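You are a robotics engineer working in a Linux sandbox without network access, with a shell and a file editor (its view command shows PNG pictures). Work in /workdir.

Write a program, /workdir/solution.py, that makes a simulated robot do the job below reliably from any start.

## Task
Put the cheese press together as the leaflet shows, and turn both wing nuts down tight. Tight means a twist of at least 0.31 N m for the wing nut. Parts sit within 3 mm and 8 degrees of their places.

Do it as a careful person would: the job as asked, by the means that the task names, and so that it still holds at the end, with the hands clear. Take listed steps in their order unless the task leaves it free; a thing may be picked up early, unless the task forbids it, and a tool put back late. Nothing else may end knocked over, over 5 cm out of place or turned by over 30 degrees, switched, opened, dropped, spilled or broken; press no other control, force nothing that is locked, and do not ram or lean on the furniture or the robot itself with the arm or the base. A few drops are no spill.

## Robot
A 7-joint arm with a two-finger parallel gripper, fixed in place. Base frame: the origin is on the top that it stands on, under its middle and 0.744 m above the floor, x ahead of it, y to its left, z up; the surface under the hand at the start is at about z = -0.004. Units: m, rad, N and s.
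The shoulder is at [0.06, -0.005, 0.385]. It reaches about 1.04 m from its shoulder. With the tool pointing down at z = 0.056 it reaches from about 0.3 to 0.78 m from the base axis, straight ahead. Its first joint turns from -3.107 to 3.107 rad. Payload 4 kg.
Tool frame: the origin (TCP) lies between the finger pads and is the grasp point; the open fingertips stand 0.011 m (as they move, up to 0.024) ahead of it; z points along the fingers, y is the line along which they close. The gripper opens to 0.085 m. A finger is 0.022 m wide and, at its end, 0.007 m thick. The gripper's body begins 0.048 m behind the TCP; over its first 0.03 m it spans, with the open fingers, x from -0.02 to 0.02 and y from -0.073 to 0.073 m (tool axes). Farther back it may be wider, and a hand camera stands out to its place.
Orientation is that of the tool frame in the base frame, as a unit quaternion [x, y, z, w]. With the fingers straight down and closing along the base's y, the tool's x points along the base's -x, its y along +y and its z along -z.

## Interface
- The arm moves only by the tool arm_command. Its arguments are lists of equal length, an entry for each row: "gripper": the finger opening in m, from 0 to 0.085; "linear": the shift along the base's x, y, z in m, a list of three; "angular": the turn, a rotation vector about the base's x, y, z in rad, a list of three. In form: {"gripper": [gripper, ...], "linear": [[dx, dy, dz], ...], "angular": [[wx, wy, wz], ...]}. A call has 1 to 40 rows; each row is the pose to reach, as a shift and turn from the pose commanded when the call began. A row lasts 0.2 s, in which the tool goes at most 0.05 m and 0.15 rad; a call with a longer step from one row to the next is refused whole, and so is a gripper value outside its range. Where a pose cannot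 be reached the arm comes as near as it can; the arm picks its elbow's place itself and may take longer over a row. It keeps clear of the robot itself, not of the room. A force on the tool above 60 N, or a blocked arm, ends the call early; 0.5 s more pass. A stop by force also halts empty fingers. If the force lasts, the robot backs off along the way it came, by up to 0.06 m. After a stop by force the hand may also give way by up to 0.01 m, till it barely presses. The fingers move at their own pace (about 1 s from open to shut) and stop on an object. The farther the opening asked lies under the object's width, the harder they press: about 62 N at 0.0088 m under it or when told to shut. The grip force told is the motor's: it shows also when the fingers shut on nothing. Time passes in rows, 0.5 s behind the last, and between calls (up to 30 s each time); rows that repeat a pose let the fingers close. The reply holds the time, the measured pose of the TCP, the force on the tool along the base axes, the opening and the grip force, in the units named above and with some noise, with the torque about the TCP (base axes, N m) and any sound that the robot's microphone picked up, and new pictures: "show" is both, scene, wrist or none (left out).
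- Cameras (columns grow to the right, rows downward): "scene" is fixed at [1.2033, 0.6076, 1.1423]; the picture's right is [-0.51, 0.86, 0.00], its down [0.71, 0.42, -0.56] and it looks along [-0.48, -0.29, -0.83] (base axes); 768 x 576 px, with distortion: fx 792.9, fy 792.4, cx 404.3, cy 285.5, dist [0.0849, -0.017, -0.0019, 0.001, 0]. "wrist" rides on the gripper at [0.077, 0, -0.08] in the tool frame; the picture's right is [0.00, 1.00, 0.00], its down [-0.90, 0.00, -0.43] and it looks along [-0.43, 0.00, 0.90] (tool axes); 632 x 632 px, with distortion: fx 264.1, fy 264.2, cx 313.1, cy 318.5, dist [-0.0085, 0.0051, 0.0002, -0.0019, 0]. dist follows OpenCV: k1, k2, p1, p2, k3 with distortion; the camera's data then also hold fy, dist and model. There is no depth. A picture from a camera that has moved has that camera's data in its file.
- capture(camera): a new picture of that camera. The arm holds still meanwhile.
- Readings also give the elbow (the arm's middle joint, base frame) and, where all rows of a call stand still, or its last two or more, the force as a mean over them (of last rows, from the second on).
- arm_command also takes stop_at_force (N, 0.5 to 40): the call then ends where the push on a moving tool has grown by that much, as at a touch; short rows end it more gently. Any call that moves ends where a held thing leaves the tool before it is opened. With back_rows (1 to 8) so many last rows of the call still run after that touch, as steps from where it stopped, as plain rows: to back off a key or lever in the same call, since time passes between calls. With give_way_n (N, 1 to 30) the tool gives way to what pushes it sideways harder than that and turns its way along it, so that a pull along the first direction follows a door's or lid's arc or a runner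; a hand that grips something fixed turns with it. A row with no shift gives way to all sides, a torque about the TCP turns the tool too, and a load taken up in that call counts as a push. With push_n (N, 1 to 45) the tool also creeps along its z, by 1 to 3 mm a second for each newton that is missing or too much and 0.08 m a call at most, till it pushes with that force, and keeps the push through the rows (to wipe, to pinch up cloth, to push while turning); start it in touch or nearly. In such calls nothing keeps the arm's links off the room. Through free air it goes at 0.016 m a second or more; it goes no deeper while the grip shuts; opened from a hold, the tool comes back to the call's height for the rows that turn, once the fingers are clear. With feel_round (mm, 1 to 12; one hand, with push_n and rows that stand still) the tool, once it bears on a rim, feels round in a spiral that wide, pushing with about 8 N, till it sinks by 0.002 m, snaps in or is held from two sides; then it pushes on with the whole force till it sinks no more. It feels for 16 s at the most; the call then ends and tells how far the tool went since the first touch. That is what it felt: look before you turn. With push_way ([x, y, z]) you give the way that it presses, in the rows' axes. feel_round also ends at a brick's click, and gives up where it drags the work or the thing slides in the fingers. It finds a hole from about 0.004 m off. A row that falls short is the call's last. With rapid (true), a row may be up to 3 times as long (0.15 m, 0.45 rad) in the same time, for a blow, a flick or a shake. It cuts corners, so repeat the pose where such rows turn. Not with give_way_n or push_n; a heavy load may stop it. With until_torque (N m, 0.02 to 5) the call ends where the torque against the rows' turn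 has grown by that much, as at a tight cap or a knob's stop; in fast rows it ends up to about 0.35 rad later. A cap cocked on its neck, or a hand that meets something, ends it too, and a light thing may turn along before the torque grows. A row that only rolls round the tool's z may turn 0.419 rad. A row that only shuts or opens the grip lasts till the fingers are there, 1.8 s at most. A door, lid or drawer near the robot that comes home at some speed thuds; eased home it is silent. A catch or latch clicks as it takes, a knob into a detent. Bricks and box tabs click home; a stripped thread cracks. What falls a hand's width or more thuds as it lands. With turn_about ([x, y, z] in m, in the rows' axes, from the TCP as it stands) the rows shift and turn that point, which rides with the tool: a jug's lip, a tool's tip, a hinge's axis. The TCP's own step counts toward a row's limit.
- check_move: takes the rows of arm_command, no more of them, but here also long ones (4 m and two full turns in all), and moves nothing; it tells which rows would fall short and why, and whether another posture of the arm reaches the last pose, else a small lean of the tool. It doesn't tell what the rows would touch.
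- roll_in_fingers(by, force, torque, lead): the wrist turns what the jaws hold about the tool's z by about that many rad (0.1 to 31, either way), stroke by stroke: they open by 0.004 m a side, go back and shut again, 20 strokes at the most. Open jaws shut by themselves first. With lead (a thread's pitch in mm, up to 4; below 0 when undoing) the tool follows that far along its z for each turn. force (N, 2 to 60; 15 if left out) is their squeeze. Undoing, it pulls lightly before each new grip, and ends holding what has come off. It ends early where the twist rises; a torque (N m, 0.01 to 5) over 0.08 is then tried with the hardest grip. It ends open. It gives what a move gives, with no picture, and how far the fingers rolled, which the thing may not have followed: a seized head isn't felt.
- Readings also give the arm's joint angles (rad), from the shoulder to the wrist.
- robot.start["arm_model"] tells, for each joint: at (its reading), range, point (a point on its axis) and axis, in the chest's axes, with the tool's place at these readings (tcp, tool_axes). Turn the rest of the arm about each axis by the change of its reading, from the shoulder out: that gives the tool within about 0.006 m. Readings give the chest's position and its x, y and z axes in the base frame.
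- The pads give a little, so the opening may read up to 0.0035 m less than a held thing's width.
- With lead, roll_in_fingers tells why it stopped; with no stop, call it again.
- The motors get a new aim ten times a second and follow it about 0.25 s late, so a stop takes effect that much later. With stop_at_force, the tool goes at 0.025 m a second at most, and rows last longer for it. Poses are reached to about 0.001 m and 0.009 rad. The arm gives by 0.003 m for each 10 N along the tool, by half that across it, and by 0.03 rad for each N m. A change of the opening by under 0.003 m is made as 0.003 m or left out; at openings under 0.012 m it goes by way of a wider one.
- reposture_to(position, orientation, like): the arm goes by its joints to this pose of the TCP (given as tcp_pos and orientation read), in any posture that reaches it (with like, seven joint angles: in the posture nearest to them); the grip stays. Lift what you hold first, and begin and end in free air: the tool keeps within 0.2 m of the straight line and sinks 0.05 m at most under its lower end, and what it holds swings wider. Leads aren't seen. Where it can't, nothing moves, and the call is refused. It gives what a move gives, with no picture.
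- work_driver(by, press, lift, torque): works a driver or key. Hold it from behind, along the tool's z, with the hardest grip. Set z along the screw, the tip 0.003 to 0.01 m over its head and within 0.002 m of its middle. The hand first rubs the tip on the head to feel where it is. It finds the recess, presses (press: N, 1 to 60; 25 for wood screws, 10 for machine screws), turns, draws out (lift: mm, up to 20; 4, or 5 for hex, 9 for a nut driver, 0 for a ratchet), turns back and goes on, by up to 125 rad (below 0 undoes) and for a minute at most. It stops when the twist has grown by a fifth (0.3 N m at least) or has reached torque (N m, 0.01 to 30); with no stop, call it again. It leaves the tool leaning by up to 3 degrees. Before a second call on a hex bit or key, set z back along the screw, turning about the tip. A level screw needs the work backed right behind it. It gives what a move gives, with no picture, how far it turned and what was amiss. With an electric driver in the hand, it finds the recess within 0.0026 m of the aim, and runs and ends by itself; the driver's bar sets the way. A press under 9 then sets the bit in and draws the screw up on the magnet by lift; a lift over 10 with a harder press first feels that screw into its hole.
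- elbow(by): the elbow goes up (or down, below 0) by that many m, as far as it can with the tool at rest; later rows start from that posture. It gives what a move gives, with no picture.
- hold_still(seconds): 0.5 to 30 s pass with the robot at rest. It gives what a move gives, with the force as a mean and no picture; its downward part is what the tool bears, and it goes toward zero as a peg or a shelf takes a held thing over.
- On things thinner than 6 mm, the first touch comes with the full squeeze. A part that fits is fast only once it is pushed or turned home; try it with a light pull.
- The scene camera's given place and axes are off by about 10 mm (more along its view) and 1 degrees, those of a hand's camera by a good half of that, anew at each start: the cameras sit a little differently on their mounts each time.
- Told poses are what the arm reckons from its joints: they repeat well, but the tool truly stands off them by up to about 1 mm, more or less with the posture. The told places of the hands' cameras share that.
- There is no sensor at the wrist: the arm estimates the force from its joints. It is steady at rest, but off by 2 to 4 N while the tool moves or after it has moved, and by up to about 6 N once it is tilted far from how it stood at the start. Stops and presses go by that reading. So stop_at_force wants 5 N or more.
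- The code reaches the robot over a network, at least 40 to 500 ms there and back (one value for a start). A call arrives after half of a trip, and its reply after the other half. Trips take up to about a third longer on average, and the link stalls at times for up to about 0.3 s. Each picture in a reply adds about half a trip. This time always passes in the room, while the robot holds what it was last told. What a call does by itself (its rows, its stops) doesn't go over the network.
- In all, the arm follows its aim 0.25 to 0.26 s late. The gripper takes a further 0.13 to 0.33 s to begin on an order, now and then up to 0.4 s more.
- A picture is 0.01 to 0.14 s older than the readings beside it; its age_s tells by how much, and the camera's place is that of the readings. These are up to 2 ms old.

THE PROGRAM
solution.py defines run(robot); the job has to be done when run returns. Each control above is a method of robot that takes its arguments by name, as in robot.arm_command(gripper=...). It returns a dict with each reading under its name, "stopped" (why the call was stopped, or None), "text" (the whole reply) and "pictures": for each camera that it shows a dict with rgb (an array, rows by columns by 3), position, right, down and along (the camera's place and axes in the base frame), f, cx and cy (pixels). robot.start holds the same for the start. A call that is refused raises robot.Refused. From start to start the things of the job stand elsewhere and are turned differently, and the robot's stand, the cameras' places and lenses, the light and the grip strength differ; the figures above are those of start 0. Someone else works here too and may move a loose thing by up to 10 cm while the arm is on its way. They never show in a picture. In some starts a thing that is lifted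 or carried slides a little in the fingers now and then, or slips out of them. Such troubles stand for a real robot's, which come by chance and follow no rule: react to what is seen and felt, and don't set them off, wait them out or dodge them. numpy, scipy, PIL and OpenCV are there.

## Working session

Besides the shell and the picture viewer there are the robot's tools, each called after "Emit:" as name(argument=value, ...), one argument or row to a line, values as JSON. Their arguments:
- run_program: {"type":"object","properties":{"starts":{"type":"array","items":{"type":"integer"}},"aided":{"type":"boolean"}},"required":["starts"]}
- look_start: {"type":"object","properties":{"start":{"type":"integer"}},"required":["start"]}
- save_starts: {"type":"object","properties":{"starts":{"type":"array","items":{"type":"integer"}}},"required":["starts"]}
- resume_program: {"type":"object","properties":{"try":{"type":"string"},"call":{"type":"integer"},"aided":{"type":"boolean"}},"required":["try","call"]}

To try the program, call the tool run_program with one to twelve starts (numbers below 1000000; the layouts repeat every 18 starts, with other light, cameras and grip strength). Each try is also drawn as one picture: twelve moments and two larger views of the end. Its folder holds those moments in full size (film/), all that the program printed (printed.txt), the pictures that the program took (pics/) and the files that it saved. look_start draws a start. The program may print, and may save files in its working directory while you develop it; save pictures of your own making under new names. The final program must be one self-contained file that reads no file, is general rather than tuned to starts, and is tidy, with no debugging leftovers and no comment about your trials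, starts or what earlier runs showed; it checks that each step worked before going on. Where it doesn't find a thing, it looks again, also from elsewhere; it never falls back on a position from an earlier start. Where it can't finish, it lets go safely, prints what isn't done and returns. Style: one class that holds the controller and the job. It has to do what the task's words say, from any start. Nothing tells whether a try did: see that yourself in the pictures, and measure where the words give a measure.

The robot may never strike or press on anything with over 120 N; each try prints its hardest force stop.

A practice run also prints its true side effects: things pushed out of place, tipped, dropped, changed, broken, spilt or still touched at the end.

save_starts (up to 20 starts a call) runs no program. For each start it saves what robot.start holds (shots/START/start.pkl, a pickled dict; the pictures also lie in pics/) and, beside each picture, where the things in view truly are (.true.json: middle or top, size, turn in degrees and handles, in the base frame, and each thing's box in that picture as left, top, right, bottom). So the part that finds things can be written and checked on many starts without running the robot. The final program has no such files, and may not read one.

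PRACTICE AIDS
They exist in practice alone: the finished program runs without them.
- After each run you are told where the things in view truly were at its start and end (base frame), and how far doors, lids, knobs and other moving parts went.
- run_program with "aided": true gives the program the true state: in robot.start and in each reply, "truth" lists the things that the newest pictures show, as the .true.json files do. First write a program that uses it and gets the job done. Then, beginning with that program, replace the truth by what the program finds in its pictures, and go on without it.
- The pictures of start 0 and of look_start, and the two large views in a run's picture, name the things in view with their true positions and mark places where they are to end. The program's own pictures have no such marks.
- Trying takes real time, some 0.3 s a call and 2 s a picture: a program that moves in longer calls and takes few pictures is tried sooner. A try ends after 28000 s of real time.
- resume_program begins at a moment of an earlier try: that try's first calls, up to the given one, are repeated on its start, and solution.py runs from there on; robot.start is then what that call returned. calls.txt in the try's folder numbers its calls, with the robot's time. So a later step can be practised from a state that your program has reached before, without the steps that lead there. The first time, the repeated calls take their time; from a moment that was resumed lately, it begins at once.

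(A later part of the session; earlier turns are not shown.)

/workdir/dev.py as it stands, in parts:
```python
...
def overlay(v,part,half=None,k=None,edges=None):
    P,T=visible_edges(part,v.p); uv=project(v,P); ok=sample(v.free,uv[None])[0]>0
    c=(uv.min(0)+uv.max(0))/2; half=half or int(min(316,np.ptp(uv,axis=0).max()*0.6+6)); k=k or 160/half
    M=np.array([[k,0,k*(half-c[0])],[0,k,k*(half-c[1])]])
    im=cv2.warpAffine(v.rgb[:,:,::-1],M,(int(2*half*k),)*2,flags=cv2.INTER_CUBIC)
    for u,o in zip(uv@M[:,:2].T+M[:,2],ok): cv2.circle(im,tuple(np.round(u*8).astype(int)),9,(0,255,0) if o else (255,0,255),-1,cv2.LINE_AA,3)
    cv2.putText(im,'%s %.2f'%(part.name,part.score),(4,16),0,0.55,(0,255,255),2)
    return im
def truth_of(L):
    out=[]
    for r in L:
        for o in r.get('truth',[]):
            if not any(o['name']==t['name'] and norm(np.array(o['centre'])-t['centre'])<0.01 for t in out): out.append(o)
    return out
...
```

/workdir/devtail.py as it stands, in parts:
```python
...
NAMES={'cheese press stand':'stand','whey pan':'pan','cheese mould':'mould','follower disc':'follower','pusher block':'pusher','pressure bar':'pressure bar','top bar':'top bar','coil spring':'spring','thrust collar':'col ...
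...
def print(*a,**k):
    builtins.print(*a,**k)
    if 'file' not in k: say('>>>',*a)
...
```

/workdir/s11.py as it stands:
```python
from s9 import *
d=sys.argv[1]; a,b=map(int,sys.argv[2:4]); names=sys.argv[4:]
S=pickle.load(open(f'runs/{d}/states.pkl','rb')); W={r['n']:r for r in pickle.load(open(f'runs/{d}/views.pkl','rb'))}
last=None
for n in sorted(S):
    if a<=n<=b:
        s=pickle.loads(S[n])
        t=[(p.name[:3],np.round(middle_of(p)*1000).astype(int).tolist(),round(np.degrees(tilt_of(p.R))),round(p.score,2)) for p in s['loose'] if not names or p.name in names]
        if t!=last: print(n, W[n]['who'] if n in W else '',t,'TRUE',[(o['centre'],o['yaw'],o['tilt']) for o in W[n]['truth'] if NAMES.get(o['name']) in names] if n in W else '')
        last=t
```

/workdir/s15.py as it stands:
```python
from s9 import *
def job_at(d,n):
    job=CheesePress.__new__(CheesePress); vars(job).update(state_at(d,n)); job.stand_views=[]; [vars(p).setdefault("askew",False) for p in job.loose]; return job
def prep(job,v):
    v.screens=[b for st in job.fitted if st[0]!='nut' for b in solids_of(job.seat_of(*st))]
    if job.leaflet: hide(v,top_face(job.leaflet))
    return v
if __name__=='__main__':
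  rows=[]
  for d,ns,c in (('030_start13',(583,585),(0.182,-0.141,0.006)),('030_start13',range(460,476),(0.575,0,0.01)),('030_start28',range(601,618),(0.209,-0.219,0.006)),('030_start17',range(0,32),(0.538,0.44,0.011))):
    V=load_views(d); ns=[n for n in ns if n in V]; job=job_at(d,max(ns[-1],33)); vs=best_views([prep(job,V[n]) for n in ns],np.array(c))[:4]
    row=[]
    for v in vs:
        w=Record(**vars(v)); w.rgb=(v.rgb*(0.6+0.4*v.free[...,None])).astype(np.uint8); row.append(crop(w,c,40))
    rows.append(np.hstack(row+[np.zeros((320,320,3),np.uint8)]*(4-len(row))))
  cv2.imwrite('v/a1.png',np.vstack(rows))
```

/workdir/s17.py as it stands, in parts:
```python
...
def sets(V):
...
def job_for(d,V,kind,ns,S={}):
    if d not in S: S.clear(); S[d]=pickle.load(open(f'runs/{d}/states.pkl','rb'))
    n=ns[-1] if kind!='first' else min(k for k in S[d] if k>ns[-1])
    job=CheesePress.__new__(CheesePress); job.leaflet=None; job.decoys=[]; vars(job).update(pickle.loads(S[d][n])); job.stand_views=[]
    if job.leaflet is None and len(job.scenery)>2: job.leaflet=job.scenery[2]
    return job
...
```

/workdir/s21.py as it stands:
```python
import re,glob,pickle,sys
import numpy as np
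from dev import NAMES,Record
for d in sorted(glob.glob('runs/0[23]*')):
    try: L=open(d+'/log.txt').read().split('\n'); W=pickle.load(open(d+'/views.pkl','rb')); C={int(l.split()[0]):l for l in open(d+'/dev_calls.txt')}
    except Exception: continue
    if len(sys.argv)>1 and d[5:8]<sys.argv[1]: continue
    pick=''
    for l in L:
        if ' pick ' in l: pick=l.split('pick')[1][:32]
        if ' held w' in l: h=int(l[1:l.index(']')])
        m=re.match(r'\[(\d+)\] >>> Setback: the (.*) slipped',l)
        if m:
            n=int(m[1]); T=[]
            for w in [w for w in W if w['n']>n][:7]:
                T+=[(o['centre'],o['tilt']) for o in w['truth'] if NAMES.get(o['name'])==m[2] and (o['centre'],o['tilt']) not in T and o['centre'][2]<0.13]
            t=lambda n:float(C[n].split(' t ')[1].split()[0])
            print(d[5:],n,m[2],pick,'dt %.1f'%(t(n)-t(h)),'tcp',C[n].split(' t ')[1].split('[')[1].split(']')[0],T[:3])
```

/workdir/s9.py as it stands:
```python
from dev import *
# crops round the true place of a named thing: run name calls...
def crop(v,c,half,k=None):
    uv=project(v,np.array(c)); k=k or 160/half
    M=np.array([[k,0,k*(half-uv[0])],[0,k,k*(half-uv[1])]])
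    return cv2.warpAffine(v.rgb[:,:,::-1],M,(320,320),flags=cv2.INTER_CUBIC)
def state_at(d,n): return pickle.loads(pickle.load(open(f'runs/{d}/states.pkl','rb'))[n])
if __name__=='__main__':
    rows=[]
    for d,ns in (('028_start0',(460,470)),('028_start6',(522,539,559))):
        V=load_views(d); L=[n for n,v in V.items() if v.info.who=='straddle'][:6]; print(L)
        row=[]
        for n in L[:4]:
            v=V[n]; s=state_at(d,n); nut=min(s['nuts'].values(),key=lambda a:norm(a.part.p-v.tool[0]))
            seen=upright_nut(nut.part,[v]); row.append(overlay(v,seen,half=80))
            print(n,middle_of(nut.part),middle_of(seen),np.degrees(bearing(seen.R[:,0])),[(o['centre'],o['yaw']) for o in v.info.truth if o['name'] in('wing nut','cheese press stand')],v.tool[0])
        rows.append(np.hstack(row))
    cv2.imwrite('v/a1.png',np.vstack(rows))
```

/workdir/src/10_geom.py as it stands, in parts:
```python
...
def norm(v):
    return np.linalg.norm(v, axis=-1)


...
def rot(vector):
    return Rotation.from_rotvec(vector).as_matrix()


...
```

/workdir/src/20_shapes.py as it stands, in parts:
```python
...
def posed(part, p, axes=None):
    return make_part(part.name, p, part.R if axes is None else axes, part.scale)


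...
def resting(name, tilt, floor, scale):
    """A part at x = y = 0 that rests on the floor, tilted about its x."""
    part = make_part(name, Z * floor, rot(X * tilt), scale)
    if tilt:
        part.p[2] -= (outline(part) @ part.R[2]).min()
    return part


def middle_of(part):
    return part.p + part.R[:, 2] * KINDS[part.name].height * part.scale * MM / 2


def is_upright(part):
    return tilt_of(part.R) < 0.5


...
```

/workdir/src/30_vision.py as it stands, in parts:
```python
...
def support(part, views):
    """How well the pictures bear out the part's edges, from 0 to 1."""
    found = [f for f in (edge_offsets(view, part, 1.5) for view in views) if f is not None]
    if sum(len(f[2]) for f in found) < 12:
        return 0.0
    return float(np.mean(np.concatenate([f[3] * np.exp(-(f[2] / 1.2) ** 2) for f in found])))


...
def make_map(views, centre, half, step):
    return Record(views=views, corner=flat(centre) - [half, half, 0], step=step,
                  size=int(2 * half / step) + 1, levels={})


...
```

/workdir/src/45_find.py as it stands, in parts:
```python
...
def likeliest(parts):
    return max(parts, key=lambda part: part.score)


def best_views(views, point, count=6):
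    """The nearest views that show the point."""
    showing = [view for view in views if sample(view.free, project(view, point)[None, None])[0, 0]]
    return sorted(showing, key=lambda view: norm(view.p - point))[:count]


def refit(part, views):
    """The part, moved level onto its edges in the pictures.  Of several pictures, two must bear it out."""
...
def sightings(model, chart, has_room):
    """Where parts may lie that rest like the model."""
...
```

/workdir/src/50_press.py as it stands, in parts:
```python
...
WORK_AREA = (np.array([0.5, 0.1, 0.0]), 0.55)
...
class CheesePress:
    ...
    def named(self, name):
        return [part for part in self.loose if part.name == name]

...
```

Emit:
run_program(
  starts=[19,20,21,22,24,25,26,34],
  aided=true,
)

```text
start 19: the program ran to its end; ended at 3085 s after 1160 calls; force stops 0; side effects: cheese press pan was dropped, not set down; cheese press follower was dropped, not set down; picture: runs/034_start19/film.png
truly, at the start (base frame, m): cheese press stand middle [0.397, 0.08, 0.1], turned -180.0 degrees; whey pan middle [0.597, 0.125, 0.005], turned -180.0 degrees; cheese mould middle [0.597, -0.015, 0.03], turned 0.0 degrees; follower disc middle [0.717, 0.006, 0.021], turned -180.0 degrees; pusher block middle [0.713, 0.098, 0.039], turned -92.0 degrees; pressure bar middle [0.831, 0.056, 0.004], turned -90.0 degrees; top bar middle [0.772, -0.116, 0.0], turned 6.0 degrees; coil spring middle [0.5, -0.025, 0.014], turned -170.0 degrees; thrust collar middle [0.767, 0.076, -0.001], turned 90.0 degrees; coil spring middle [0.765, -0.058, 0.014], turned -90.0 degrees; thrust collar middle [0.597, 0.125, 0.003], turned 90.0 degrees; wing nut middle [0.688, -0.054, 0.007],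 turned 0.0 degrees; wing nut middle [0.757, 0.165, 0.002], turned 167.0 degrees
truly, at the end (base frame, m): cheese press stand middle [0.398, 0.079, 0.1], turned -180.0 degrees; whey pan middle [0.398, 0.079, 0.035], turned 165.0 degrees; cheese mould middle [0.397, 0.078, 0.065], turned 30.0 degrees; follower disc middle [0.397, 0.078, 0.059], turned -57.0 degrees; pusher block middle [0.397, 0.078, 0.086], turned -61.0 degrees; pressure bar middle [0.397, 0.079, 0.129], turned -180.0 degrees; top bar middle [0.397, 0.079, 0.183], turned 0.0 degrees; coil spring middle [0.492, 0.08, 0.158], turned -61.0 degrees; thrust collar middle [0.304, 0.079, 0.192], turned 92.0 degrees; coil spring middle [0.303, 0.079, 0.158], turned -18.0 degrees; thrust collar middle [0.492, 0.079, 0.192], turned 107.0 degrees; wing nut middle [0.492, 0.079, 0.214], turned -170.0 degrees; wing nut middle [0.513, 0.128, 0.042], turned 26.0 degrees; cheese press leaflet middle [0.399, -0.219, 0.122], turned -174.0 degrees
Setback: the pan slipped out of the fingers.
Setback: the follower slipped out of the fingers.
Setback: the follower slipped out of the fingers.
Setback: the follower slipped out of the fingers.
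Setback: the pressure bar slipped out of the fingers.
Setback: the fingers missed the top bar.
Setback: the nut slipped out of the fingers.
Setback: the nut is not in sight.
Setback: the nut is not in sight.
Setback: the nut is not in sight.
Setback: the nut is not in sight.
Setback: the nut is not in sight.
Setback: the nut is not in sight.
Setback: the nut is not in sight.
Not done: fitting the nut, turning the wing nuts down tight.

start 20: the program ran to its end; ended at 1461 s after 698 calls; force stops 0; side effects: none; picture: runs/034_start20/film.png
truly, at the start (base frame, m): cheese press stand middle [0.358, 0.109, 0.095], turned -130.0 degrees; whey pan middle [0.452, 0.291, 0.006], turned 140.0 degrees; cheese mould middle [0.563, 0.121, 0.03], turned 50.0 degrees; follower disc middle [0.621, 0.306, 0.021], turned -130.0 degrees; pusher block middle [0.496, 0.403, 0.038], turned -46.0 degrees; pressure bar middle [0.648, 0.407, 0.005], turned 142.0 degrees; top bar middle [0.727, 0.239, 0.001], turned 34.0 degrees; coil spring middle [0.572, 0.209, 0.015], turned -146.0 degrees; thrust collar middle [0.572, 0.364, 0.001], turned 132.0 degrees; coil spring middle [0.541, 0.429, 0.015], turned -121.0 degrees; thrust collar middle [0.452, 0.291, 0.005], turned 140.0 degrees; wing nut middle [0.648, 0.244, 0.008], turned 50.0 degrees; wing nut middle [0.506, 0.191, 0.004], turned -14.0 degrees; cheese press leaflet middle [0.592, -0.087, 0.129], turned -130.0 degrees
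truly, at the end (base frame, m): cheese press stand middle [0.358, 0.109, 0.095], turned -130.0 degrees; whey pan middle [0.359, 0.109, 0.035], turned 130.0 degrees; cheese mould middle [0.533, 0.021, 0.051], turned 13.0 degrees; follower disc middle [0.621, 0.306, 0.021], turned -130.0 degrees; pusher block middle [0.496, 0.403, 0.038], turned -46.0 degrees; pressure bar middle [0.648, 0.407, 0.005], turned 142.0 degrees; top bar middle [0.727, 0.239, 0.001], turned 34.0 degrees; coil spring middle [0.572, 0.209, 0.015], turned -146.0 degrees; thrust collar middle [0.572, 0.364, 0.001], turned 132.0 degrees; coil spring middle [0.541, 0.429, 0.015], turned -121.0 degrees; thrust collar middle [0.337, 0.279, 0.001], turned -139.0 degrees; wing nut middle [0.648, 0.244, 0.008], turned 50.0 degrees; wing nut middle [0.506, 0.191, 0.004], turned -14.0 degrees; cheese press leaflet middle [0.597, -0.093, 0.129], turned -131.0 degrees
Setback: the collar slipped out of the fingers.
Setback: the mould slipped out of the fingers.
Setback: the mould is not in sight.
Setback: the mould is not in sight.
Setback: the mould is not in sight.
Setback: the mould is not in sight.
Setback: the mould is not in sight.
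Setback: the mould is not in sight.
Setback: the mould is not in sight.
Not done: fitting the mould, fitting the follower, fitting the pusher, fitting the pressure bar, fitting the spring, fitting the spring, fitting the top bar, fitting the collar, fitting the collar, fitting the nut, fitting the nut, turning the wing nuts down tight.

start 21: the program ran to its end; ended at 659 s after 312 calls; force stops 0; side effects: none; picture: runs/034_start21/film.png
truly, at the start (base frame, m): cheese press stand middle [0.392, 0.077, 0.095], turned -180.0 degrees; whey pan middle [0.592, 0.123, 0.002], turned 90.0 degrees; cheese mould middle [0.601, -0.012, 0.027], turned 1.0 degrees; follower disc middle [0.712, 0.003, 0.018], turned -180.0 degrees; pusher block middle [0.692, 0.103, 0.035], turned -90.0 degrees; pressure bar middle [0.802, 0.053, 0.001], turned 90.0 degrees; top bar middle [0.706, -0.123, -0.003], turned 8.0 degrees; coil spring middle [0.483, -0.081, 0.011], turned -149.0 degrees; thrust collar middle [0.762, 0.073, -0.004], turned 90.0 degrees; coil spring middle [0.728, -0.065, 0.011], turned -68.0 degrees; thrust collar middle [0.592, 0.123, 0.0], turned 90.0 degrees; wing nut middle [0.697, 0.16, -0.001], turned 15.0 degrees; wing nut middle [0.702, 0.063, 0.004], turned -180.0 degrees
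truly, at the end (base frame, m): cheese press stand middle [0.392, 0.077, 0.095], turned -180.0 degrees; whey pan middle [0.392, 0.076, 0.032], turned 75.0 degrees; cheese mould middle [0.23, 0.273, 0.027], turned 114.0 degrees; follower disc middle [0.712, 0.003, 0.018], turned -180.0 degrees; pusher block middle [0.692, 0.103, 0.035], turned -90.0 degrees; pressure bar middle [0.802, 0.053, 0.001], turned 90.0 degrees; top bar middle [0.706, -0.123, -0.003], turned 8.0 degrees; coil spring middle [0.483, -0.081, 0.011], turned -149.0 degrees; thrust collar middle [0.762, 0.073, -0.004], turned 90.0 degrees; coil spring middle [0.728, -0.065, 0.011], turned -68.0 degrees; thrust collar middle [0.424, -0.075, -0.004], turned 68.0 degrees; wing nut middle [0.697, 0.16, -0.001], turned 15.0 degrees; wing nut middle [0.702, 0.063, 0.004], turned -180.0 degrees
Setback: the mould slipped out of the fingers.
Setback: the mould slipped out of the fingers.
Setback: the fingers met something beside the mould.
Setback: the fingers met something beside the mould.
Setback: the fingers met something beside the mould.
Setback: the fingers met something beside the mould.
Setback: the fingers met something beside the mould.
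Setback: the fingers met something beside the mould.
Not done: fitting the mould, fitting the follower, fitting the pusher, fitting the pressure bar, fitting the spring, fitting the spring, fitting the top bar, fitting the collar, fitting the collar, fitting the nut, fitting the nut, turning the wing nuts down tight.

start 22: the program ran to its end; ended at 1885 s after 696 calls; force stops 0; side effects: none; picture: runs/034_start22/film.png
truly, at the start (base frame, m): cheese press stand middle [0.313, 0.209, 0.099], turned -141.0 degrees; whey pan middle [0.44, 0.369, 0.006], turned -141.0 degrees; cheese mould middle [0.528, 0.26, 0.032], turned 39.0 degrees; follower disc middle [0.609, 0.351, 0.022], turned -141.0 degrees; pusher block middle [0.531, 0.416, 0.04], turned -141.0 degrees; pressure bar middle [0.608, 0.518, 0.005], turned -49.0 degrees; top bar middle [0.719, 0.274, 0.002], turned 55.0 degrees; coil spring middle [0.594, 0.435, 0.016], turned -18.0 degrees; thrust collar middle [0.511, 0.478, 0.001], turned -117.0 degrees; coil spring middle [0.556, 0.492, 0.016], turned 11.0 degrees; thrust collar middle [0.44, 0.369, 0.005], turned 129.0 degrees; wing nut middle [0.623, 0.285, 0.008], turned 39.0 degrees; wing nut middle [0.564, 0.391, 0.008], turned -141.0 degrees; cheese press leaflet middle [0.512, -0.03, 0.127], turned -142.0 degrees
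truly, at the end (base frame, m): cheese press stand middle [0.313, 0.209, 0.099], turned -141.0 degrees; whey pan middle [0.312, 0.209, 0.036], turned -147.0 degrees; cheese mould middle [0.313, 0.209, 0.065], turned 78.0 degrees; pusher block middle [0.312, 0.208, 0.086], turned -103.0 degrees; pressure bar middle [0.608, 0.518, 0.005], turned -49.0 degrees; top bar middle [0.719, 0.274, 0.002], turned 55.0 degrees; coil spring middle [0.594, 0.435, 0.016], turned -18.0 degrees; thrust collar middle [0.511, 0.478, 0.001], turned -117.0 degrees; coil spring middle [0.556, 0.492, 0.016], turned 11.0 degrees; thrust collar middle [0.425, 0.5, 0.001], turned 151.0 degrees; wing nut middle [0.623, 0.285, 0.008], turned 39.0 degrees; wing nut middle [0.564, 0.391, 0.008], turned -141.0 degrees
Setback: there is no way to take the pressure bar.
Setback: there is no way to take the pressure bar.
Setback: there is no way to take the pressure bar.
Setback: there is no way to take the pressure bar.
Setback: there is no way to take the pressure bar.
Setback: there is no way to take the pressure bar.
Setback: there is no way to take the pressure bar.
Setback: there is no way to take the pressure bar.
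Not done: fitting the pressure bar, fitting the spring, fitting the spring, fitting the top bar, fitting the collar, fitting the collar, fitting the nut, fitting the nut, turning the wing nuts down tight.

start 24: the program ran to its end; ended at 1582 s after 746 calls; force stops 0; side effects: none; picture: runs/034_start24/film.png
truly, at the start (base frame, m): cheese press stand middle [0.405, 0.217, 0.092], turned -177.0 degrees; whey pan middle [0.602, 0.274, 0.0], turned -177.0 degrees; cheese mould middle [0.608, 0.134, 0.025], turned 3.0 degrees; follower disc middle [0.727, 0.159, 0.016], turned -177.0 degrees; pusher block middle [0.714, 0.309, 0.033], turned -61.0 degrees; pressure bar middle [0.844, 0.227, -0.001], turned 79.0 degrees; top bar middle [0.785, 0.049, -0.005], turned 10.0 degrees; coil spring middle [0.697, 0.23, 0.01], turned -74.0 degrees; thrust collar middle [0.75, 0.241, -0.005], turned 108.0 degrees; coil spring middle [0.481, 0.111, 0.01], turned 163.0 degrees; thrust collar middle [0.602, 0.274, -0.001], turned 93.0 degrees; wing nut middle [0.7, 0.098, 0.002], turned 3.0 degrees; wing nut middle [0.373, 0.053, -0.002], turned -19.0 degrees; cheese press leaflet middle [0.437, -0.085, 0.114], turned -177.0 degrees
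truly, at the end (base frame, m): cheese press stand middle [0.405, 0.217, 0.092], turned -177.0 degrees; whey pan middle [0.405, 0.218, 0.03], turned -174.0 degrees; cheese mould middle [0.405, 0.217, 0.059], turned 20.0 degrees; follower disc middle [0.405, 0.216, 0.053], turned -175.0 degrees; pusher block middle [0.714, 0.309, 0.033], turned -61.0 degrees; pressure bar middle [0.844, 0.227, -0.001], turned 79.0 degrees; top bar middle [0.785, 0.049, -0.005], turned 10.0 degrees; coil spring middle [0.697, 0.23, 0.01], turned -74.0 degrees; thrust collar middle [0.75, 0.241, -0.005], turned 108.0 degrees; coil spring middle [0.481, 0.111, 0.01], turned 163.0 degrees; thrust collar middle [0.749, -0.051, -0.005], turned 70.0 degrees; wing nut middle [0.7, 0.098, 0.002], turned 3.0 degrees; wing nut middle [0.373, 0.053, -0.002], turned -19.0 degrees; cheese press leaflet middle [0.437, -0.085, 0.114], turned -177.0 degrees
Setback: the pusher is not in sight.
Setback: the pusher is not in sight.
Setback: the pusher is not in sight.
Setback: the pusher is not in sight.
Setback: the pusher is not in sight.
Setback: the pusher is not in sight.
Setback: the pusher is not in sight.
Setback: the pusher is not in sight.
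Not done: fitting the pusher, fitting the pressure bar, fitting the spring, fitting the spring, fitting the top bar, fitting the collar, fitting the collar, fitting the nut, fitting the nut, turning the wing nuts down tight.

start 25: the program ran to its end; ended at 3579 s after 1202 calls; force stops 0; side effects: none; picture: runs/034_start25/film.png
truly, at the start (base frame, m): cheese press stand middle [0.557, -0.17, 0.1], turned -42.0 degrees; whey pan middle [0.378, -0.07, 0.004], turned -42.0 degrees; cheese mould middle [0.47, 0.031, 0.03], turned 142.0 degrees; follower disc middle [0.368, 0.099, 0.021], turned -42.0 degrees; pusher block middle [0.294, 0.025, 0.039], turned 36.0 degrees; pressure bar middle [0.298, 0.199, 0.003], turned -139.0 degrees; top bar middle [0.509, 0.296, -0.001], turned -38.0 degrees; coil spring middle [0.223, 0.07, 0.014], turned 65.0 degrees; thrust collar middle [0.258, -0.029, -0.001], turned 15.0 degrees; coil spring middle [0.583, 0.058, 0.014], turned 103.0 degrees; thrust collar middle [0.378, -0.07, 0.003], turned -132.0 degrees; wing nut middle [0.406, 0.165, 0.006], turned 142.0 degrees; wing nut middle [0.712, -0.108, 0.002], turned -142.0 degrees
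truly, at the end (base frame, m): cheese press stand middle [0.557, -0.17, 0.1], turned -42.0 degrees; whey pan middle [0.557, -0.169, 0.035], turned -54.0 degrees; cheese mould middle [0.557, -0.169, 0.065], turned 115.0 degrees; follower disc middle [0.558, -0.169, 0.059], turned -56.0 degrees; pusher block middle [0.558, -0.17, 0.086], turned 39.0 degrees; pressure bar middle [0.557, -0.17, 0.13], turned 138.0 degrees; top bar middle [0.557, -0.169, 0.183], turned 139.0 degrees; coil spring middle [0.628, -0.232, 0.158], turned -36.0 degrees; thrust collar middle [0.628, -0.232, 0.193], turned -24.0 degrees; coil spring middle [0.486, -0.107, 0.158], turned 90.0 degrees; thrust collar middle [0.487, -0.106, 0.193], turned -157.0 degrees; wing nut middle [0.487, -0.107, 0.215], turned 166.0 degrees; wing nut middle [0.587, 0.099, 0.002], turned -2.0 degrees; cheese press leaflet middle [0.772, 0.075, 0.117], turned -42.0 degrees
Setback: the follower slipped out of the fingers.
Setback: the spring slipped out of the fingers.
Setback: the spring slipped out of the fingers.
Setback: the nut slipped out of the fingers.
Setback: the nut slipped out of the fingers.
Setback: the nut slipped out of the fingers.
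Setback: the nut is not in sight.
Setback: the nut is not in sight.
Setback: the nut is not in sight.
Setback: the nut is not in sight.
Setback: the nut is not in sight.
Setback: the nut is not in sight.
Setback: the nut is not in sight.
Setback: the nut is not in sight.
Not done: fitting the nut, turning the wing nuts down tight.

start 26: the program ran to its end; ended at 2114 s after 1090 calls; force stops 0; side effects: none; picture: runs/034_start26/film.png
truly, at the start (base frame, m): cheese press stand middle [0.382, 0.117, 0.098], turned -175.0 degrees; whey pan middle [0.577, 0.179, 0.006], turned -175.0 degrees; cheese mould middle [0.582, 0.049, 0.031], turned 6.0 degrees; follower disc middle [0.707, 0.069, 0.022], turned -175.0 degrees; pusher block middle [0.468, -0.026, 0.039], turned 8.0 degrees; pressure bar middle [0.803, 0.119, 0.006], turned 98.0 degrees; top bar middle [0.768, -0.034, 0.002], turned 11.0 degrees; coil spring middle [0.763, 0.114, 0.016], turned 95.0 degrees; thrust collar middle [0.74, 0.175, 0.001], turned 99.0 degrees; coil spring middle [0.747, 0.012, 0.016], turned -85.0 degrees; thrust collar middle [0.577, 0.179, 0.005], turned 95.0 degrees; wing nut middle [0.729, 0.242, 0.004], turned -109.0 degrees; wing nut middle [0.687, 0.164, 0.004], turned 29.0 degrees
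truly, at the end (base frame, m): cheese press stand middle [0.382, 0.117, 0.098], turned -175.0 degrees; whey pan middle [0.382, 0.118, 0.036], turned 174.0 degrees; cheese mould middle [0.382, 0.117, 0.065], turned 35.0 degrees; follower disc middle [0.382, 0.116, 0.059], turned -110.0 degrees; pusher block middle [0.382, 0.116, 0.085], turned 58.0 degrees; pressure bar middle [0.382, 0.116, 0.127], turned -175.0 degrees; top bar middle [0.382, 0.117, 0.178], turned 5.0 degrees; coil spring middle [0.472, 0.125, 0.155], turned 83.0 degrees; thrust collar middle [0.472, 0.124, 0.196], turned 87.0 degrees; coil spring middle [0.291, 0.109, 0.155], turned 12.0 degrees; thrust collar middle [0.472, 0.124, 0.188], turned 94.0 degrees; wing nut middle [0.729, 0.242, 0.004], turned -109.0 degrees; wing nut middle [0.687, 0.164, 0.004], turned 29.0 degrees; cheese press leaflet middle [0.384, -0.185, 0.125], turned -180.0 degrees
Setback: the mould slipped out of the fingers.
Setback: the pusher is no longer where it was.
Setback: the spring slipped out of the fingers.
Setback: the collar slipped out of the fingers.
Setback: the collar is not seen on its seat.
Setback: the collar is not in sight.
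Setback: the collar is not in sight.
Setback: the collar is not in sight.
Setback: the collar is not in sight.
Setback: the collar is not in sight.
Setback: the collar is not in sight.
Setback: the collar is not in sight.
Setback: the fingers missed the collar.
Not done: fitting the collar, fitting the nut, fitting the nut, turning the wing nuts down tight.

start 34: the program ran to its end; ended at 1527 s after 719 calls; force stops 0; side effects: none; picture: runs/034_start34/film.png
truly, at the start (base frame, m): cheese press stand middle [0.305, 0.261, 0.09], turned -137.0 degrees; whey pan middle [0.42, 0.431, 0.001], turned -137.0 degrees; cheese mould middle [0.507, 0.338, 0.025], turned 47.0 degrees; follower disc middle [0.589, 0.425, 0.016], turned -137.0 degrees; pusher block middle [0.471, 0.536, 0.033], turned -135.0 degrees; pressure bar middle [0.743, 0.408, 0.0], turned -58.0 degrees; top bar middle [0.604, 0.304, -0.004], turned -139.0 degrees; coil spring middle [0.542, 0.496, 0.01], turned 170.0 degrees; thrust collar middle [0.522, 0.575, -0.005], turned 79.0 degrees; coil spring middle [0.645, 0.395, 0.01], turned -47.0 degrees; thrust collar middle [0.42, 0.431, -0.001], turned 133.0 degrees; wing nut middle [0.609, 0.361, 0.002], turned 43.0 degrees; wing nut middle [0.617, 0.518, -0.002], turned 25.0 degrees; cheese press leaflet middle [0.52, 0.042, 0.115], turned -137.0 degrees
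truly, at the end (base frame, m): cheese press stand middle [0.305, 0.261, 0.09], turned -137.0 degrees; whey pan middle [0.304, 0.261, 0.029], turned -153.0 degrees; cheese mould middle [0.304, 0.26, 0.057], turned 64.0 degrees; pusher block middle [0.304, 0.26, 0.077], turned -96.0 degrees; pressure bar middle [0.305, 0.261, 0.117], turned -137.0 degrees; top bar middle [0.305, 0.261, 0.167], turned -137.0 degrees; coil spring middle [0.369, 0.321, 0.144], turned 165.0 degrees; thrust collar middle [0.241, 0.201, 0.176], turned -53.0 degrees; coil spring middle [0.241, 0.201, 0.144], turned -50.0 degrees; thrust collar middle [0.37, 0.321, 0.176], turned 159.0 degrees; wing nut middle [0.369, 0.321, 0.196], turned 46.0 degrees; wing nut middle [0.628, 0.552, -0.002], turned 82.0 degrees
Setback: the collar slipped out of the fingers.
Setback: the mould slipped out of the fingers.
Setback: the pusher slipped out of the fingers.
Setback: the spring slipped out of the fingers.
Setback: the spring slipped out of the fingers.
Setback: the top bar slipped out of the fingers.
Setback: the fingers missed the collar.
Setback: the fingers missed the nut.
Setback: the fingers missed the nut.
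Setback: the fingers missed the nut.
Setback: the fingers missed the nut.
Setback: the fingers missed the nut.
Setback: the fingers missed the nut.
Setback: the fingers missed the nut.
Setback: the fingers missed the nut.
Not done: fitting the nut, turning the wing nuts down tight.
```

```bash
cd /workdir && rm -rf runs/034*/pics; head -1 runs/034_start24/log.txt | cut -c1-420; python3 s11.py 034_start24 0 200 pusher | cut -c1-160; cat > s25.py <<'E'
from s17 import *
# overlay the true pose of a part in the view set ending at n:  run n name
def truth_part(job,o):
    nm=NAMES[o['name']]; t=np.radians(o['tilt']); p=resting(nm,t,job.table,job.stand.scale); R=rot(Z*np.radians(o['yaw']))
    p.R=R@p.R; p.p=p.p+(np.array(o['centre'])-middle_of(p))*[1,1,abs(o['centre'][2]-middle_of(p)[2])>0.004]; return p
def case(d,n,name,near=None,k=2):
    V=load_views(d); kind,ns=[s for s in sets(V) if s[1][-1]>=n][0]; job=job_for(d,V,kind,ns); vs=[prep(job,V[m]) for m in ns]
    T=[o for o in truth_of([vars(v.info) for v in vs]) if NAMES.get(o['name'])==name]
    o=min(T,key=lambda o:norm(np.array(o['centre'])[:2]-(near or vs[0].tool[0][:2]))); p=truth_part(job,o)
    G=[p] if is_upright(p) else [posed(p,middle_of(p)+rot(Z*t)@(p.p-middle_of(p)),rot(Z*t)@p.R) for t in np.arange(0,6.28,0.15)]
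    r=likeliest(refit(g,vs) for g in G); bv=best_views(vs,middle_of(r))
    print(d,kind,ns[-1],o['centre'],o['yaw'],o['tilt'],'fit',middle_of(r),round(r.score,2),np.round([support(r,[v]) for v in bv],2))
    return [overlay(v,r) for v in (bv+vs)[:k]],job,vs,r
if __name__=='__main__':
    ims=[]
    for a in sys.argv[1:]: ims+=eval('case(%s)'%a)[0]
    ims+=[ims[0]*0]*(-len(ims)%4); cv2.imwrite('v/a1.png',np.vstack([np.hstack(ims[i:i+4]) for i in range(0,len(ims),4)]))
E
grep -n "pusher" runs/034_start24/log.txt | head -3; grep "pressure" runs/034_start22/log.txt | head -3
```

```text
[32] mount [ 4.2 -5.1  0.2  4.4 -2.6 10.1] table -0.0092 scale 1.013 stand [405.1 217.2   7.5] yaw 3 tilt 0 sc 0.61 leaflet True scores [('pan', 0.59), ('mou', 0.49), ('fol', 0.6), ('pus', 0.51), ('pre', 0.7), ('top', 0.67), ('spr', 0.62), ('spr', 0.45), ('nut', 0.51), ('nut', 0.47), ('col', 0.72), ('col', 0.62)]
4 get_bearings [] TRUE [([0.714, 0.309, 0.033], -61.0, 0)]
34 inspect [('pus', [487, -247, 13], 90, 0.51)] TRUE [([0.714, 0.309, 0.033], -61.0, 0)]
134 look_round [('pus', [487, -247, 13], 90, 0.0)] TRUE [([0.714, 0.309, 0.033], -61.0, 0)]
164 inspect [('pus', [484, -248, 13], 90, 0.51)] TRUE [([0.714, 0.309, 0.033], -61.0, 0)]
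170 look_round [('pus', [484, -248, 13], 90, 0.0)] TRUE [([0.714, 0.309, 0.033], -61.0, 0)]
182 look_round [('pus', [489, -239, 13], 90, 0.43)] TRUE [([0.714, 0.309, 0.033], -61.0, 0)]
32:[125] ===== ('pusher', 0) t 265.4
36:[182] >>> Setback: the pusher is not in sight.
40:[204] ===== ('pusher', 0) t 426.2
[146] ===== ('pressure bar', 0) t 338.4
[156] found pressure bar [594.2 496.   13.4] yaw 131 tilt 90 sc 0.58 (err [-13.8 -22.    8.4] yaw -49 tilt 0)
[156] >>> Setback: there is no way to take the pressure bar.
```

```bash
cd /workdir && cat > s26.py <<'E'
from s25 import *
ims,job,vs,r=case('034_start24',30,'pusher')
f=job.named('pusher')[0]; ims+=[overlay(v,f,half=70) for v in best_views(vs,middle_of(f))[:2]]
job.loose=[p for p in job.loose if p.name!='pusher']
for step in (0.002,0.003,0.004):
    S=sightings(resting('pusher',0,job.table,job.stand.scale),make_map(vs,*WORK_AREA,step),job.has_room); print(step,[(s.p[:2].round(3),round(s.score,2)) for s in S[:4]])
i2,job,vs,r=case('034_start22',156,'pressure bar'); ims+=i2
f=state_at('034_start22',156)['loose']; f=[p for p in f if p.name=='pressure bar'][0]; ims+=[overlay(v,f) for v in vs]
cv2.imwrite('v/a1.png',np.vstack([np.hstack(ims[i:i+4]) for i in range(0,len(ims),4)]))
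E
python3 s26.py; python3 s11.py 034_start22 0 200 "pressure bar" | cut -c1-120
```

```text
034_start24 first 32 [0.714, 0.309, 0.033] -61.0 0 fit [0.7148 0.3091 0.0336] 0.5 [0.45 0.51 0.43 0.53 0.54 0.51]
0.002 [(array([0.715, 0.309]), 0.5), (array([0.587, 0.122]), 0.21), (array([ 0.357, -0.365]), 0.1), (array([ 0.845, -0.377]), 0.25)]
0.003 [(array([0.595, 0.118]), 0.2), (array([0.586, 0.123]), 0.21), (array([ 0.434, -0.227]), 0.28), (array([ 0.343, -0.37 ]), 0.1)]
0.004 [(array([0.593, 0.12 ]), 0.18), (array([ 0.357, -0.367]), 0.1), (array([ 0.434, -0.227]), 0.28), (array([ 0.295, -0.369]), 0.1)]
034_start22 inspect 156 [0.608, 0.518, 0.005] -49.0 0 fit [0.609  0.5179 0.0058] 0.54 [0.53 0.55]
4 get_bearings [] TRUE [([0.608, 0.518, 0.005], -49.0, 0)]
33 inspect [('pre', [608, 517, 6], 0, 0.55)] TRUE [([0.608, 0.518, 0.005], -49.0, 0)]
128 pick_up [('pre', [608, 518, 6], 0, 0.58)] TRUE [([0.608, 0.518, 0.005], -49.0, 0)]
154 inspect [('pre', [594, 497, 13], 90, 0.63)] TRUE [([0.608, 0.518, 0.005], -49.0, 0)]
156 inspect [] TRUE [([0.608, 0.518, 0.005], -49.0, 0)]
175 look_round [('pre', [609, 517, 6], 0, 0.55)] TRUE [([0.608, 0.518, 0.005], -49.0, 0)]
186 inspect [('pre', [578, 481, 25], 90, 0.42)] TRUE [([0.608, 0.518, 0.005], -49.0, 0)]
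190 inspect [('pre', [593, 497, 13], 90, 0.47)] TRUE [([0.608, 0.518, 0.005], -49.0, 0)]
194 inspect [('pre', [650, 459, 13], 90, 0.44)] TRUE [([0.608, 0.518, 0.005], -49.0, 0)]Traceback (most recent call last):
  File "/workdir/s26.py", line 8, in <module>
    f=state_at('034_start22',156)['loose']; f=[p for p in f if p.name=='pressure bar'][0]; ims+=[overlay(v,f) for v in vs]
                                              ~~~~~~~~~~~~~~~~~~~~~~~~~~~~~~~~~~~~~~~~^^^
IndexError: list index out of range
```

View /workdir/v/a1.png

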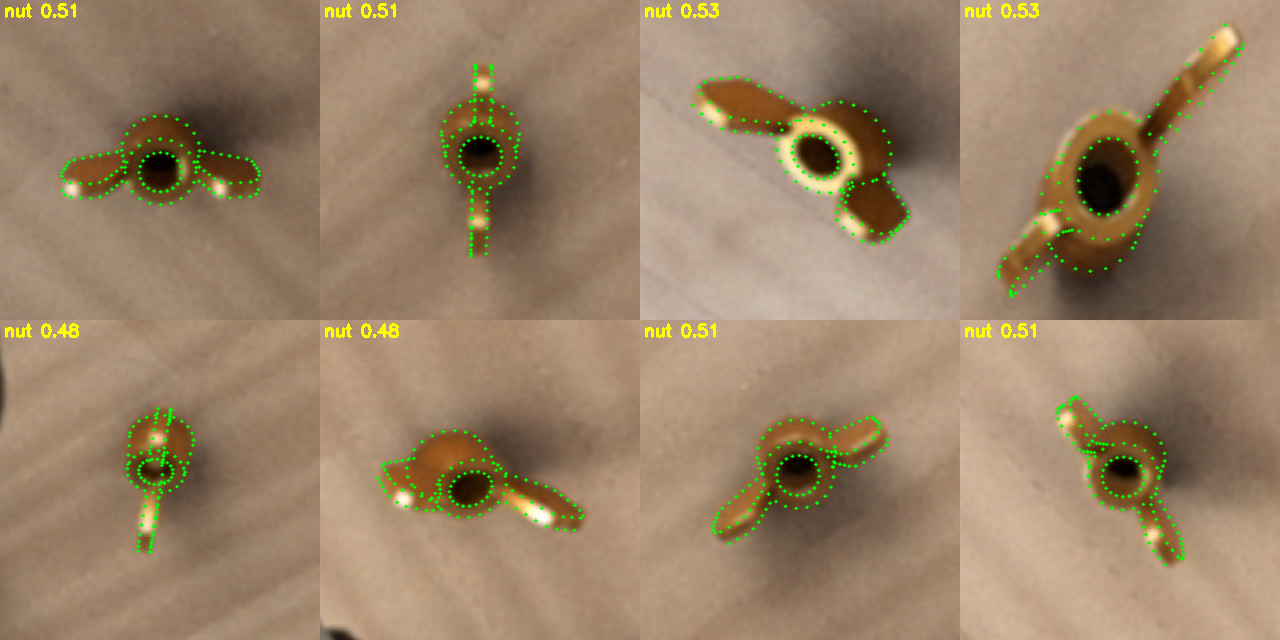

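```bash
cd /workdir && python3 s21.py 034 | sed -E 's/direct True //; s/skew.*dt/dt/' | cut -c5-170; for s in 21 34; do grep -A3 "found mould\|found nut" runs/034_start$s/log.txt | grep "found\|pick" | tail -4 | cut -c1-130; done; grep -B1 -A4 "collar slipped" runs/034_start26/log.txt | cut -c1-150
```

```text
start19 74 pan  lean 0 dt 6.7 tcp 0.3805, 0.1385, 0.2702 [([0.393, 0.086, 0.039], 3)]
start19 156 follower  lean 0 dt 3.7 tcp 0.6047, 0.0475, 0.2885 [([0.568, 0.033, 0.021], 0)]
start19 185 follower  lean 0 dt 59.6 tcp 0.5674, 0.0323, 0.0717 [([0.567, 0.033, 0.021], 0)]
start19 220 follower  lean 0 dt 7.8 tcp 0.3973, 0.0792, 0.271 [([0.396, 0.079, 0.06], 0)]
start19 280 pressure bar  direct False lean 0 dt 7.8 tcp 0.6772, 0.0545, 0.0422 [([0.675, 0.047, 0.004], 0)]
start19 573 nut  lean 0 dt 3.5 tcp 0.5, 0.126, 0.2657 [([0.513, 0.128, 0.042], 0)]
start20 50 collar  lean 0 dt 8.3 tcp 0.3256, 0.2746, 0.0309 [([0.572, 0.364, 0.001], 0), ([0.337, 0.279, 0.001], 0)]
start20 107 mould  lean 0 dt 3.9 tcp 0.4316, 0.0791, 0.2866 [([0.533, 0.021, 0.051], 141)]
start21 95 mould  lean 0 dt 7.7 tcp 0.3684, 0.1178, 0.2604 [([0.342, 0.192, 0.045], 27)]
start21 150 mould  lean 0 dt 7.1 tcp 0.3675, 0.1179, 0.2893 [([0.23, 0.273, 0.027], 180)]
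start25 120 follower  lean 0 dt 4.9 tcp 0.3895, 0.0867, 0.2702 [([0.376, 0.081, 0.021], 0)]
start25 240 spring  lean 0 dt 10.8 tcp 0.4875, -0.1072, 0.2542 [([0.223, 0.07, 0.014], 0)]
start25 276 spring  lean -24 dt 7.4 tcp 0.629, -0.2393, 0.2795 []
start25 394 nut  direct False lean -0 dt 3.2 tcp 0.5188, 0.0392, 0.0467 [([0.406, 0.165, 0.006], 0), ([0.542, 0.033, 0.002], 119)]
start25 430 nut  lean 50 dt 10.2 tcp 0.5341, 0.0465, 0.1312 [([0.406, 0.165, 0.006], 0), ([0.473, 0.068, 0.003], 97)]
start25 505 nut  lean 0 dt 3.2 tcp 0.5171, 0.0917, 0.1906 [([0.406, 0.165, 0.006], 0), ([0.587, 0.099, 0.002], 119)]
start26 93 mould  lean 0 dt 8.3 tcp 0.3552, 0.1553, 0.2421 [([0.382, 0.12, 0.068], 3)]
start26 242 spring  lean 8 dt 8.6 tcp 0.4693, 0.1233, 0.2498 [([0.747, 0.012, 0.016], 0)]
start26 330 collar  lean 0 dt 5.9 tcp 0.4719, 0.1235, 0.2505 [([0.74, 0.175, 0.001], 0)]
start34 50 collar  lean 0 dt 6.3 tcp 0.4497, 0.2004, 0.0286 [([0.522, 0.575, -0.005], 0), ([0.449, 0.199, -0.005], 0)]
start34 112 mould  lean 0 dt 6.6 tcp 0.2611, 0.2732, 0.2582 [([0.223, 0.357, 0.025], 0)]
start34 190 pusher  lean 0 dt 6.6 tcp 0.305, 0.2611, 0.28 [([0.303, 0.259, 0.077], 0)]
start34 279 spring  lean 0 dt 4.2 tcp 0.3689, 0.3216, 0.2589 [([0.645, 0.395, 0.01], 0)]
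start34 316 spring  lean 0 dt 6.4 tcp 0.2412, 0.2012, 0.2579 []
start34 355 top bar  lean 0 dt 9.0 tcp 0.3048, 0.2613, 0.2211 []
[279] found mould [230.2 273.1  27.7] yaw 0 tilt 0 sc 0.45 (err [0.2 0.1 0.7] yaw 114 tilt 180)
[279]   pick direct True lean 0 skew 0 yaw 30 p [-23.7  41.1  71.5]
[305] found mould [230.1 273.   27.7] yaw 0 tilt 0 sc 0.43 (err [0.1 0.  0.7] yaw 114 tilt 180)
[305]   pick direct True lean 0 skew 0 yaw 150 p [23.7 41.1 71.5]
[675] found nut [628.  543.8  -0.5] yaw 70 tilt 119 sc 0.53 (err [-0.  -0.2  1.5] yaw 71 tilt 119)
[675]   pick direct False lean 30 skew -12 yaw -20 p [-6.2 20.5  0.1]
[709] found nut [628.2 547.7  -0.5] yaw 75 tilt 119 sc 0.53 (err [ 0.2 -0.3  1.5] yaw 76 tilt 119)
[709]   pick direct False lean 15 skew -14 yaw -15 p [-6.3 23.   4.3]
[330]    ! STOP dev drop
[330] >>> Setback: the collar slipped out of the fingers.
[330] RECOVER t 658.2
[348] SURVEY [('nut', 0.54), ('nut', 0.5), ('col', 0.69), ('col', 0.44)]
[348] ===== ('collar', 1) t 683.6
[352] found collar [739.2 175.1   2. ] yaw 0 tilt 0 sc 0.68 (err [-0.8  0.1  1. ] yaw 99 tilt 0)
```

```bash
cd /workdir && wc -l src/*.py && cat build.sh devopts.py ed.py && cat src/45_find.py
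```

```text
   61 src/10_geom.py
  152 src/20_shapes.py
  306 src/30_vision.py
  189 src/40_space.py
   94 src/45_find.py
  137 src/47_grips.py
  792 src/50_press.py
 1731 total
#!/bin/bash
cd /workdir
if [ "$1" = final ]; then cat src/*.py > solution.py; else cat src/*.py devtail.py > solution.py; fi
python3 -m py_compile solution.py && wc -l solution.py
DROP['p']=0.22
def main(job): job.assemble()
class Ed:
    def __init__(s,f): s.f='/workdir/'+f; s.s=open(s.f).read()
    def rep(s,a,b):
        assert s.s.count(a)==1,(s.s.count(a),a)
        s.s=s.s.replace(a,b)
    def span(s,a,b,new):
        i=s.s.index(a); j=s.s.index(b,i+1); s.s=s.s[:i]+new+s.s[j:]
    def __enter__(s): return s
    def __exit__(s,t,*a):
        if t is None: open(s.f,'w').write(s.s)


# ---------------------------------------------------------------------------------------------
# Finding the things on the table
# ---------------------------------------------------------------------------------------------

LIKELY, SURE = 0.3, 0.42        # edge support at which a part is worth a closer look, or taken as seen


def likeliest(parts):
    return max(parts, key=lambda part: part.score)


def best_views(views, point, count=6):
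    """The nearest views that show the point."""
    showing = [view for view in views if sample(view.free, project(view, point)[None, None])[0, 0]]
    return sorted(showing, key=lambda view: norm(view.p - point))[:count]


def refit(part, views):
    """The part, moved level onto its edges in the pictures.  Of several pictures, two must bear it out."""
    showing = best_views(views, middle_of(part))
    part = fit(part, showing, [SHIFT_X, SHIFT_Y] + [TURN_Z] * has_heading(part))
    if len(views) > 1:
        part.score = min(part.score, 0.1 + sorted([support(part, [view]) for view in showing] + [0, 0])[-2])
    return part


def round_about(radius, count):
    return [heading(2 * np.pi * i / count + count) * radius for i in range(count)]


def upright_nut(nut, views):
    """An upright nut near its known place, whichever way its wings point."""
    found = []
    for shift in [0] + round_about(0.0065, 6):
        rough = likeliest(fit(posed(nut, nut.p + shift, rot(Z * turn)), views, ON_TABLE, (10, 8, 6, 4, 3, 2, 1.5))
                          for turn in np.arange(0, np.pi, 0.15))
        guesses = [posed(rough, rough.p + nudge, rot(Z * turn) @ rough.R)
                   for nudge in round_about(0.002, 6) for turn in (-0.12, 0.12)]
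        found += [fit(guess, views, ON_TABLE + [SHIFT_Z]) for guess in guesses + [rough]]
        if likeliest(found).score > SURE:
            break
    return likeliest(found)


def find_stand(views, centre, half):
    """The stand, which also tells the table's height and the size of all parts."""
    chart = make_map(views, centre, half, 0.004)
    guesses = [guess for table, scale in itertools.product((-0.01, 0.005), (0.94, 0.98, 1.02, 1.06))
               for guess in candidates(chart, resting('stand', 0, table, scale), np.arange(0, np.pi, 0.035), 1)]
    freedom = [SHIFT_X, SHIFT_Y, SHIFT_Z, TURN_Z, GROW]
    return likeliest(fit(guess, views, freedom, (5, 4, 3, 3, 2, 2, 1.5, 1.5, 1.5)) for guess in guesses)


def is_taken(part, bodies):
    """Whether the part would stand in or right above one of the solids."""
    spec, middle = KINDS[part.name], middle_of(part)
    column = np.linspace(at_height(middle, part.p[2] + 0.001), middle - Z * 0.001, 3)
    return any(distance(body, column).min() < min(0.7 * spec.radius * MM, 0.012) for body in bodies)


def sightings(model, chart, has_room):
    """Where parts may lie that rest like the model."""
    spec, found = KINDS[model.name], []
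    step = chart.step / (0.5 * max(spec.length, spec.height, 2 * spec.radius) * MM)
    turns = np.arange(0, np.pi if is_upright(model) else 2 * np.pi, step) if has_heading(model) else [0]
    for sector in np.array_split(turns, min(len(turns), 6)):
        guesses = filter(has_room, candidates(chart, model, sector, 40))
        found += [refit(guess, chart.views) for guess in itertools.islice(guesses, 3 if len(turns) > 1 else 6)]
    return found


def count_sure(parts):
    """At how many different places these parts are surely seen."""
    places = [middle_of(part) for part in parts if part.score > SURE]
    return sum(all(norm(place - other) > 0.015 for other in places[:i]) for i, place in enumerate(places))


def strays(name, chart, table, scale):
    """Where a large part of that name may lie askew, on top of other things."""
    spec, found = KINDS[name], []
    step = chart.step / (max(spec.length / 2, spec.radius) * MM)
    highest = min(view.p[2] for view in chart.views) - spec.height * MM - 0.1
    for z, tilt in itertools.product(np.arange(table + 0.006, min(highest, table + 0.19), 0.012),
                                     np.arange(0, 0.4, 3 * step)):
        turns = np.arange(0, 2 * np.pi, step if spec.length else 0.5)
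        for guess in candidates(chart, make_part(name, Z * z, rot(Y * tilt), scale), turns, 2):
            found.append(refit(guess, chart.views))
    found = sorted(found, key=lambda part: -part.score)[:12]
    for part in found:
        part.askew = True
    return [refit(fit(part, best_views(chart.views, middle_of(part)), np.eye(7)[:6], (6, 5, 4, 4, 3, 3, 2, 2, 1.5)),
                  chart.views) for part in found]
```

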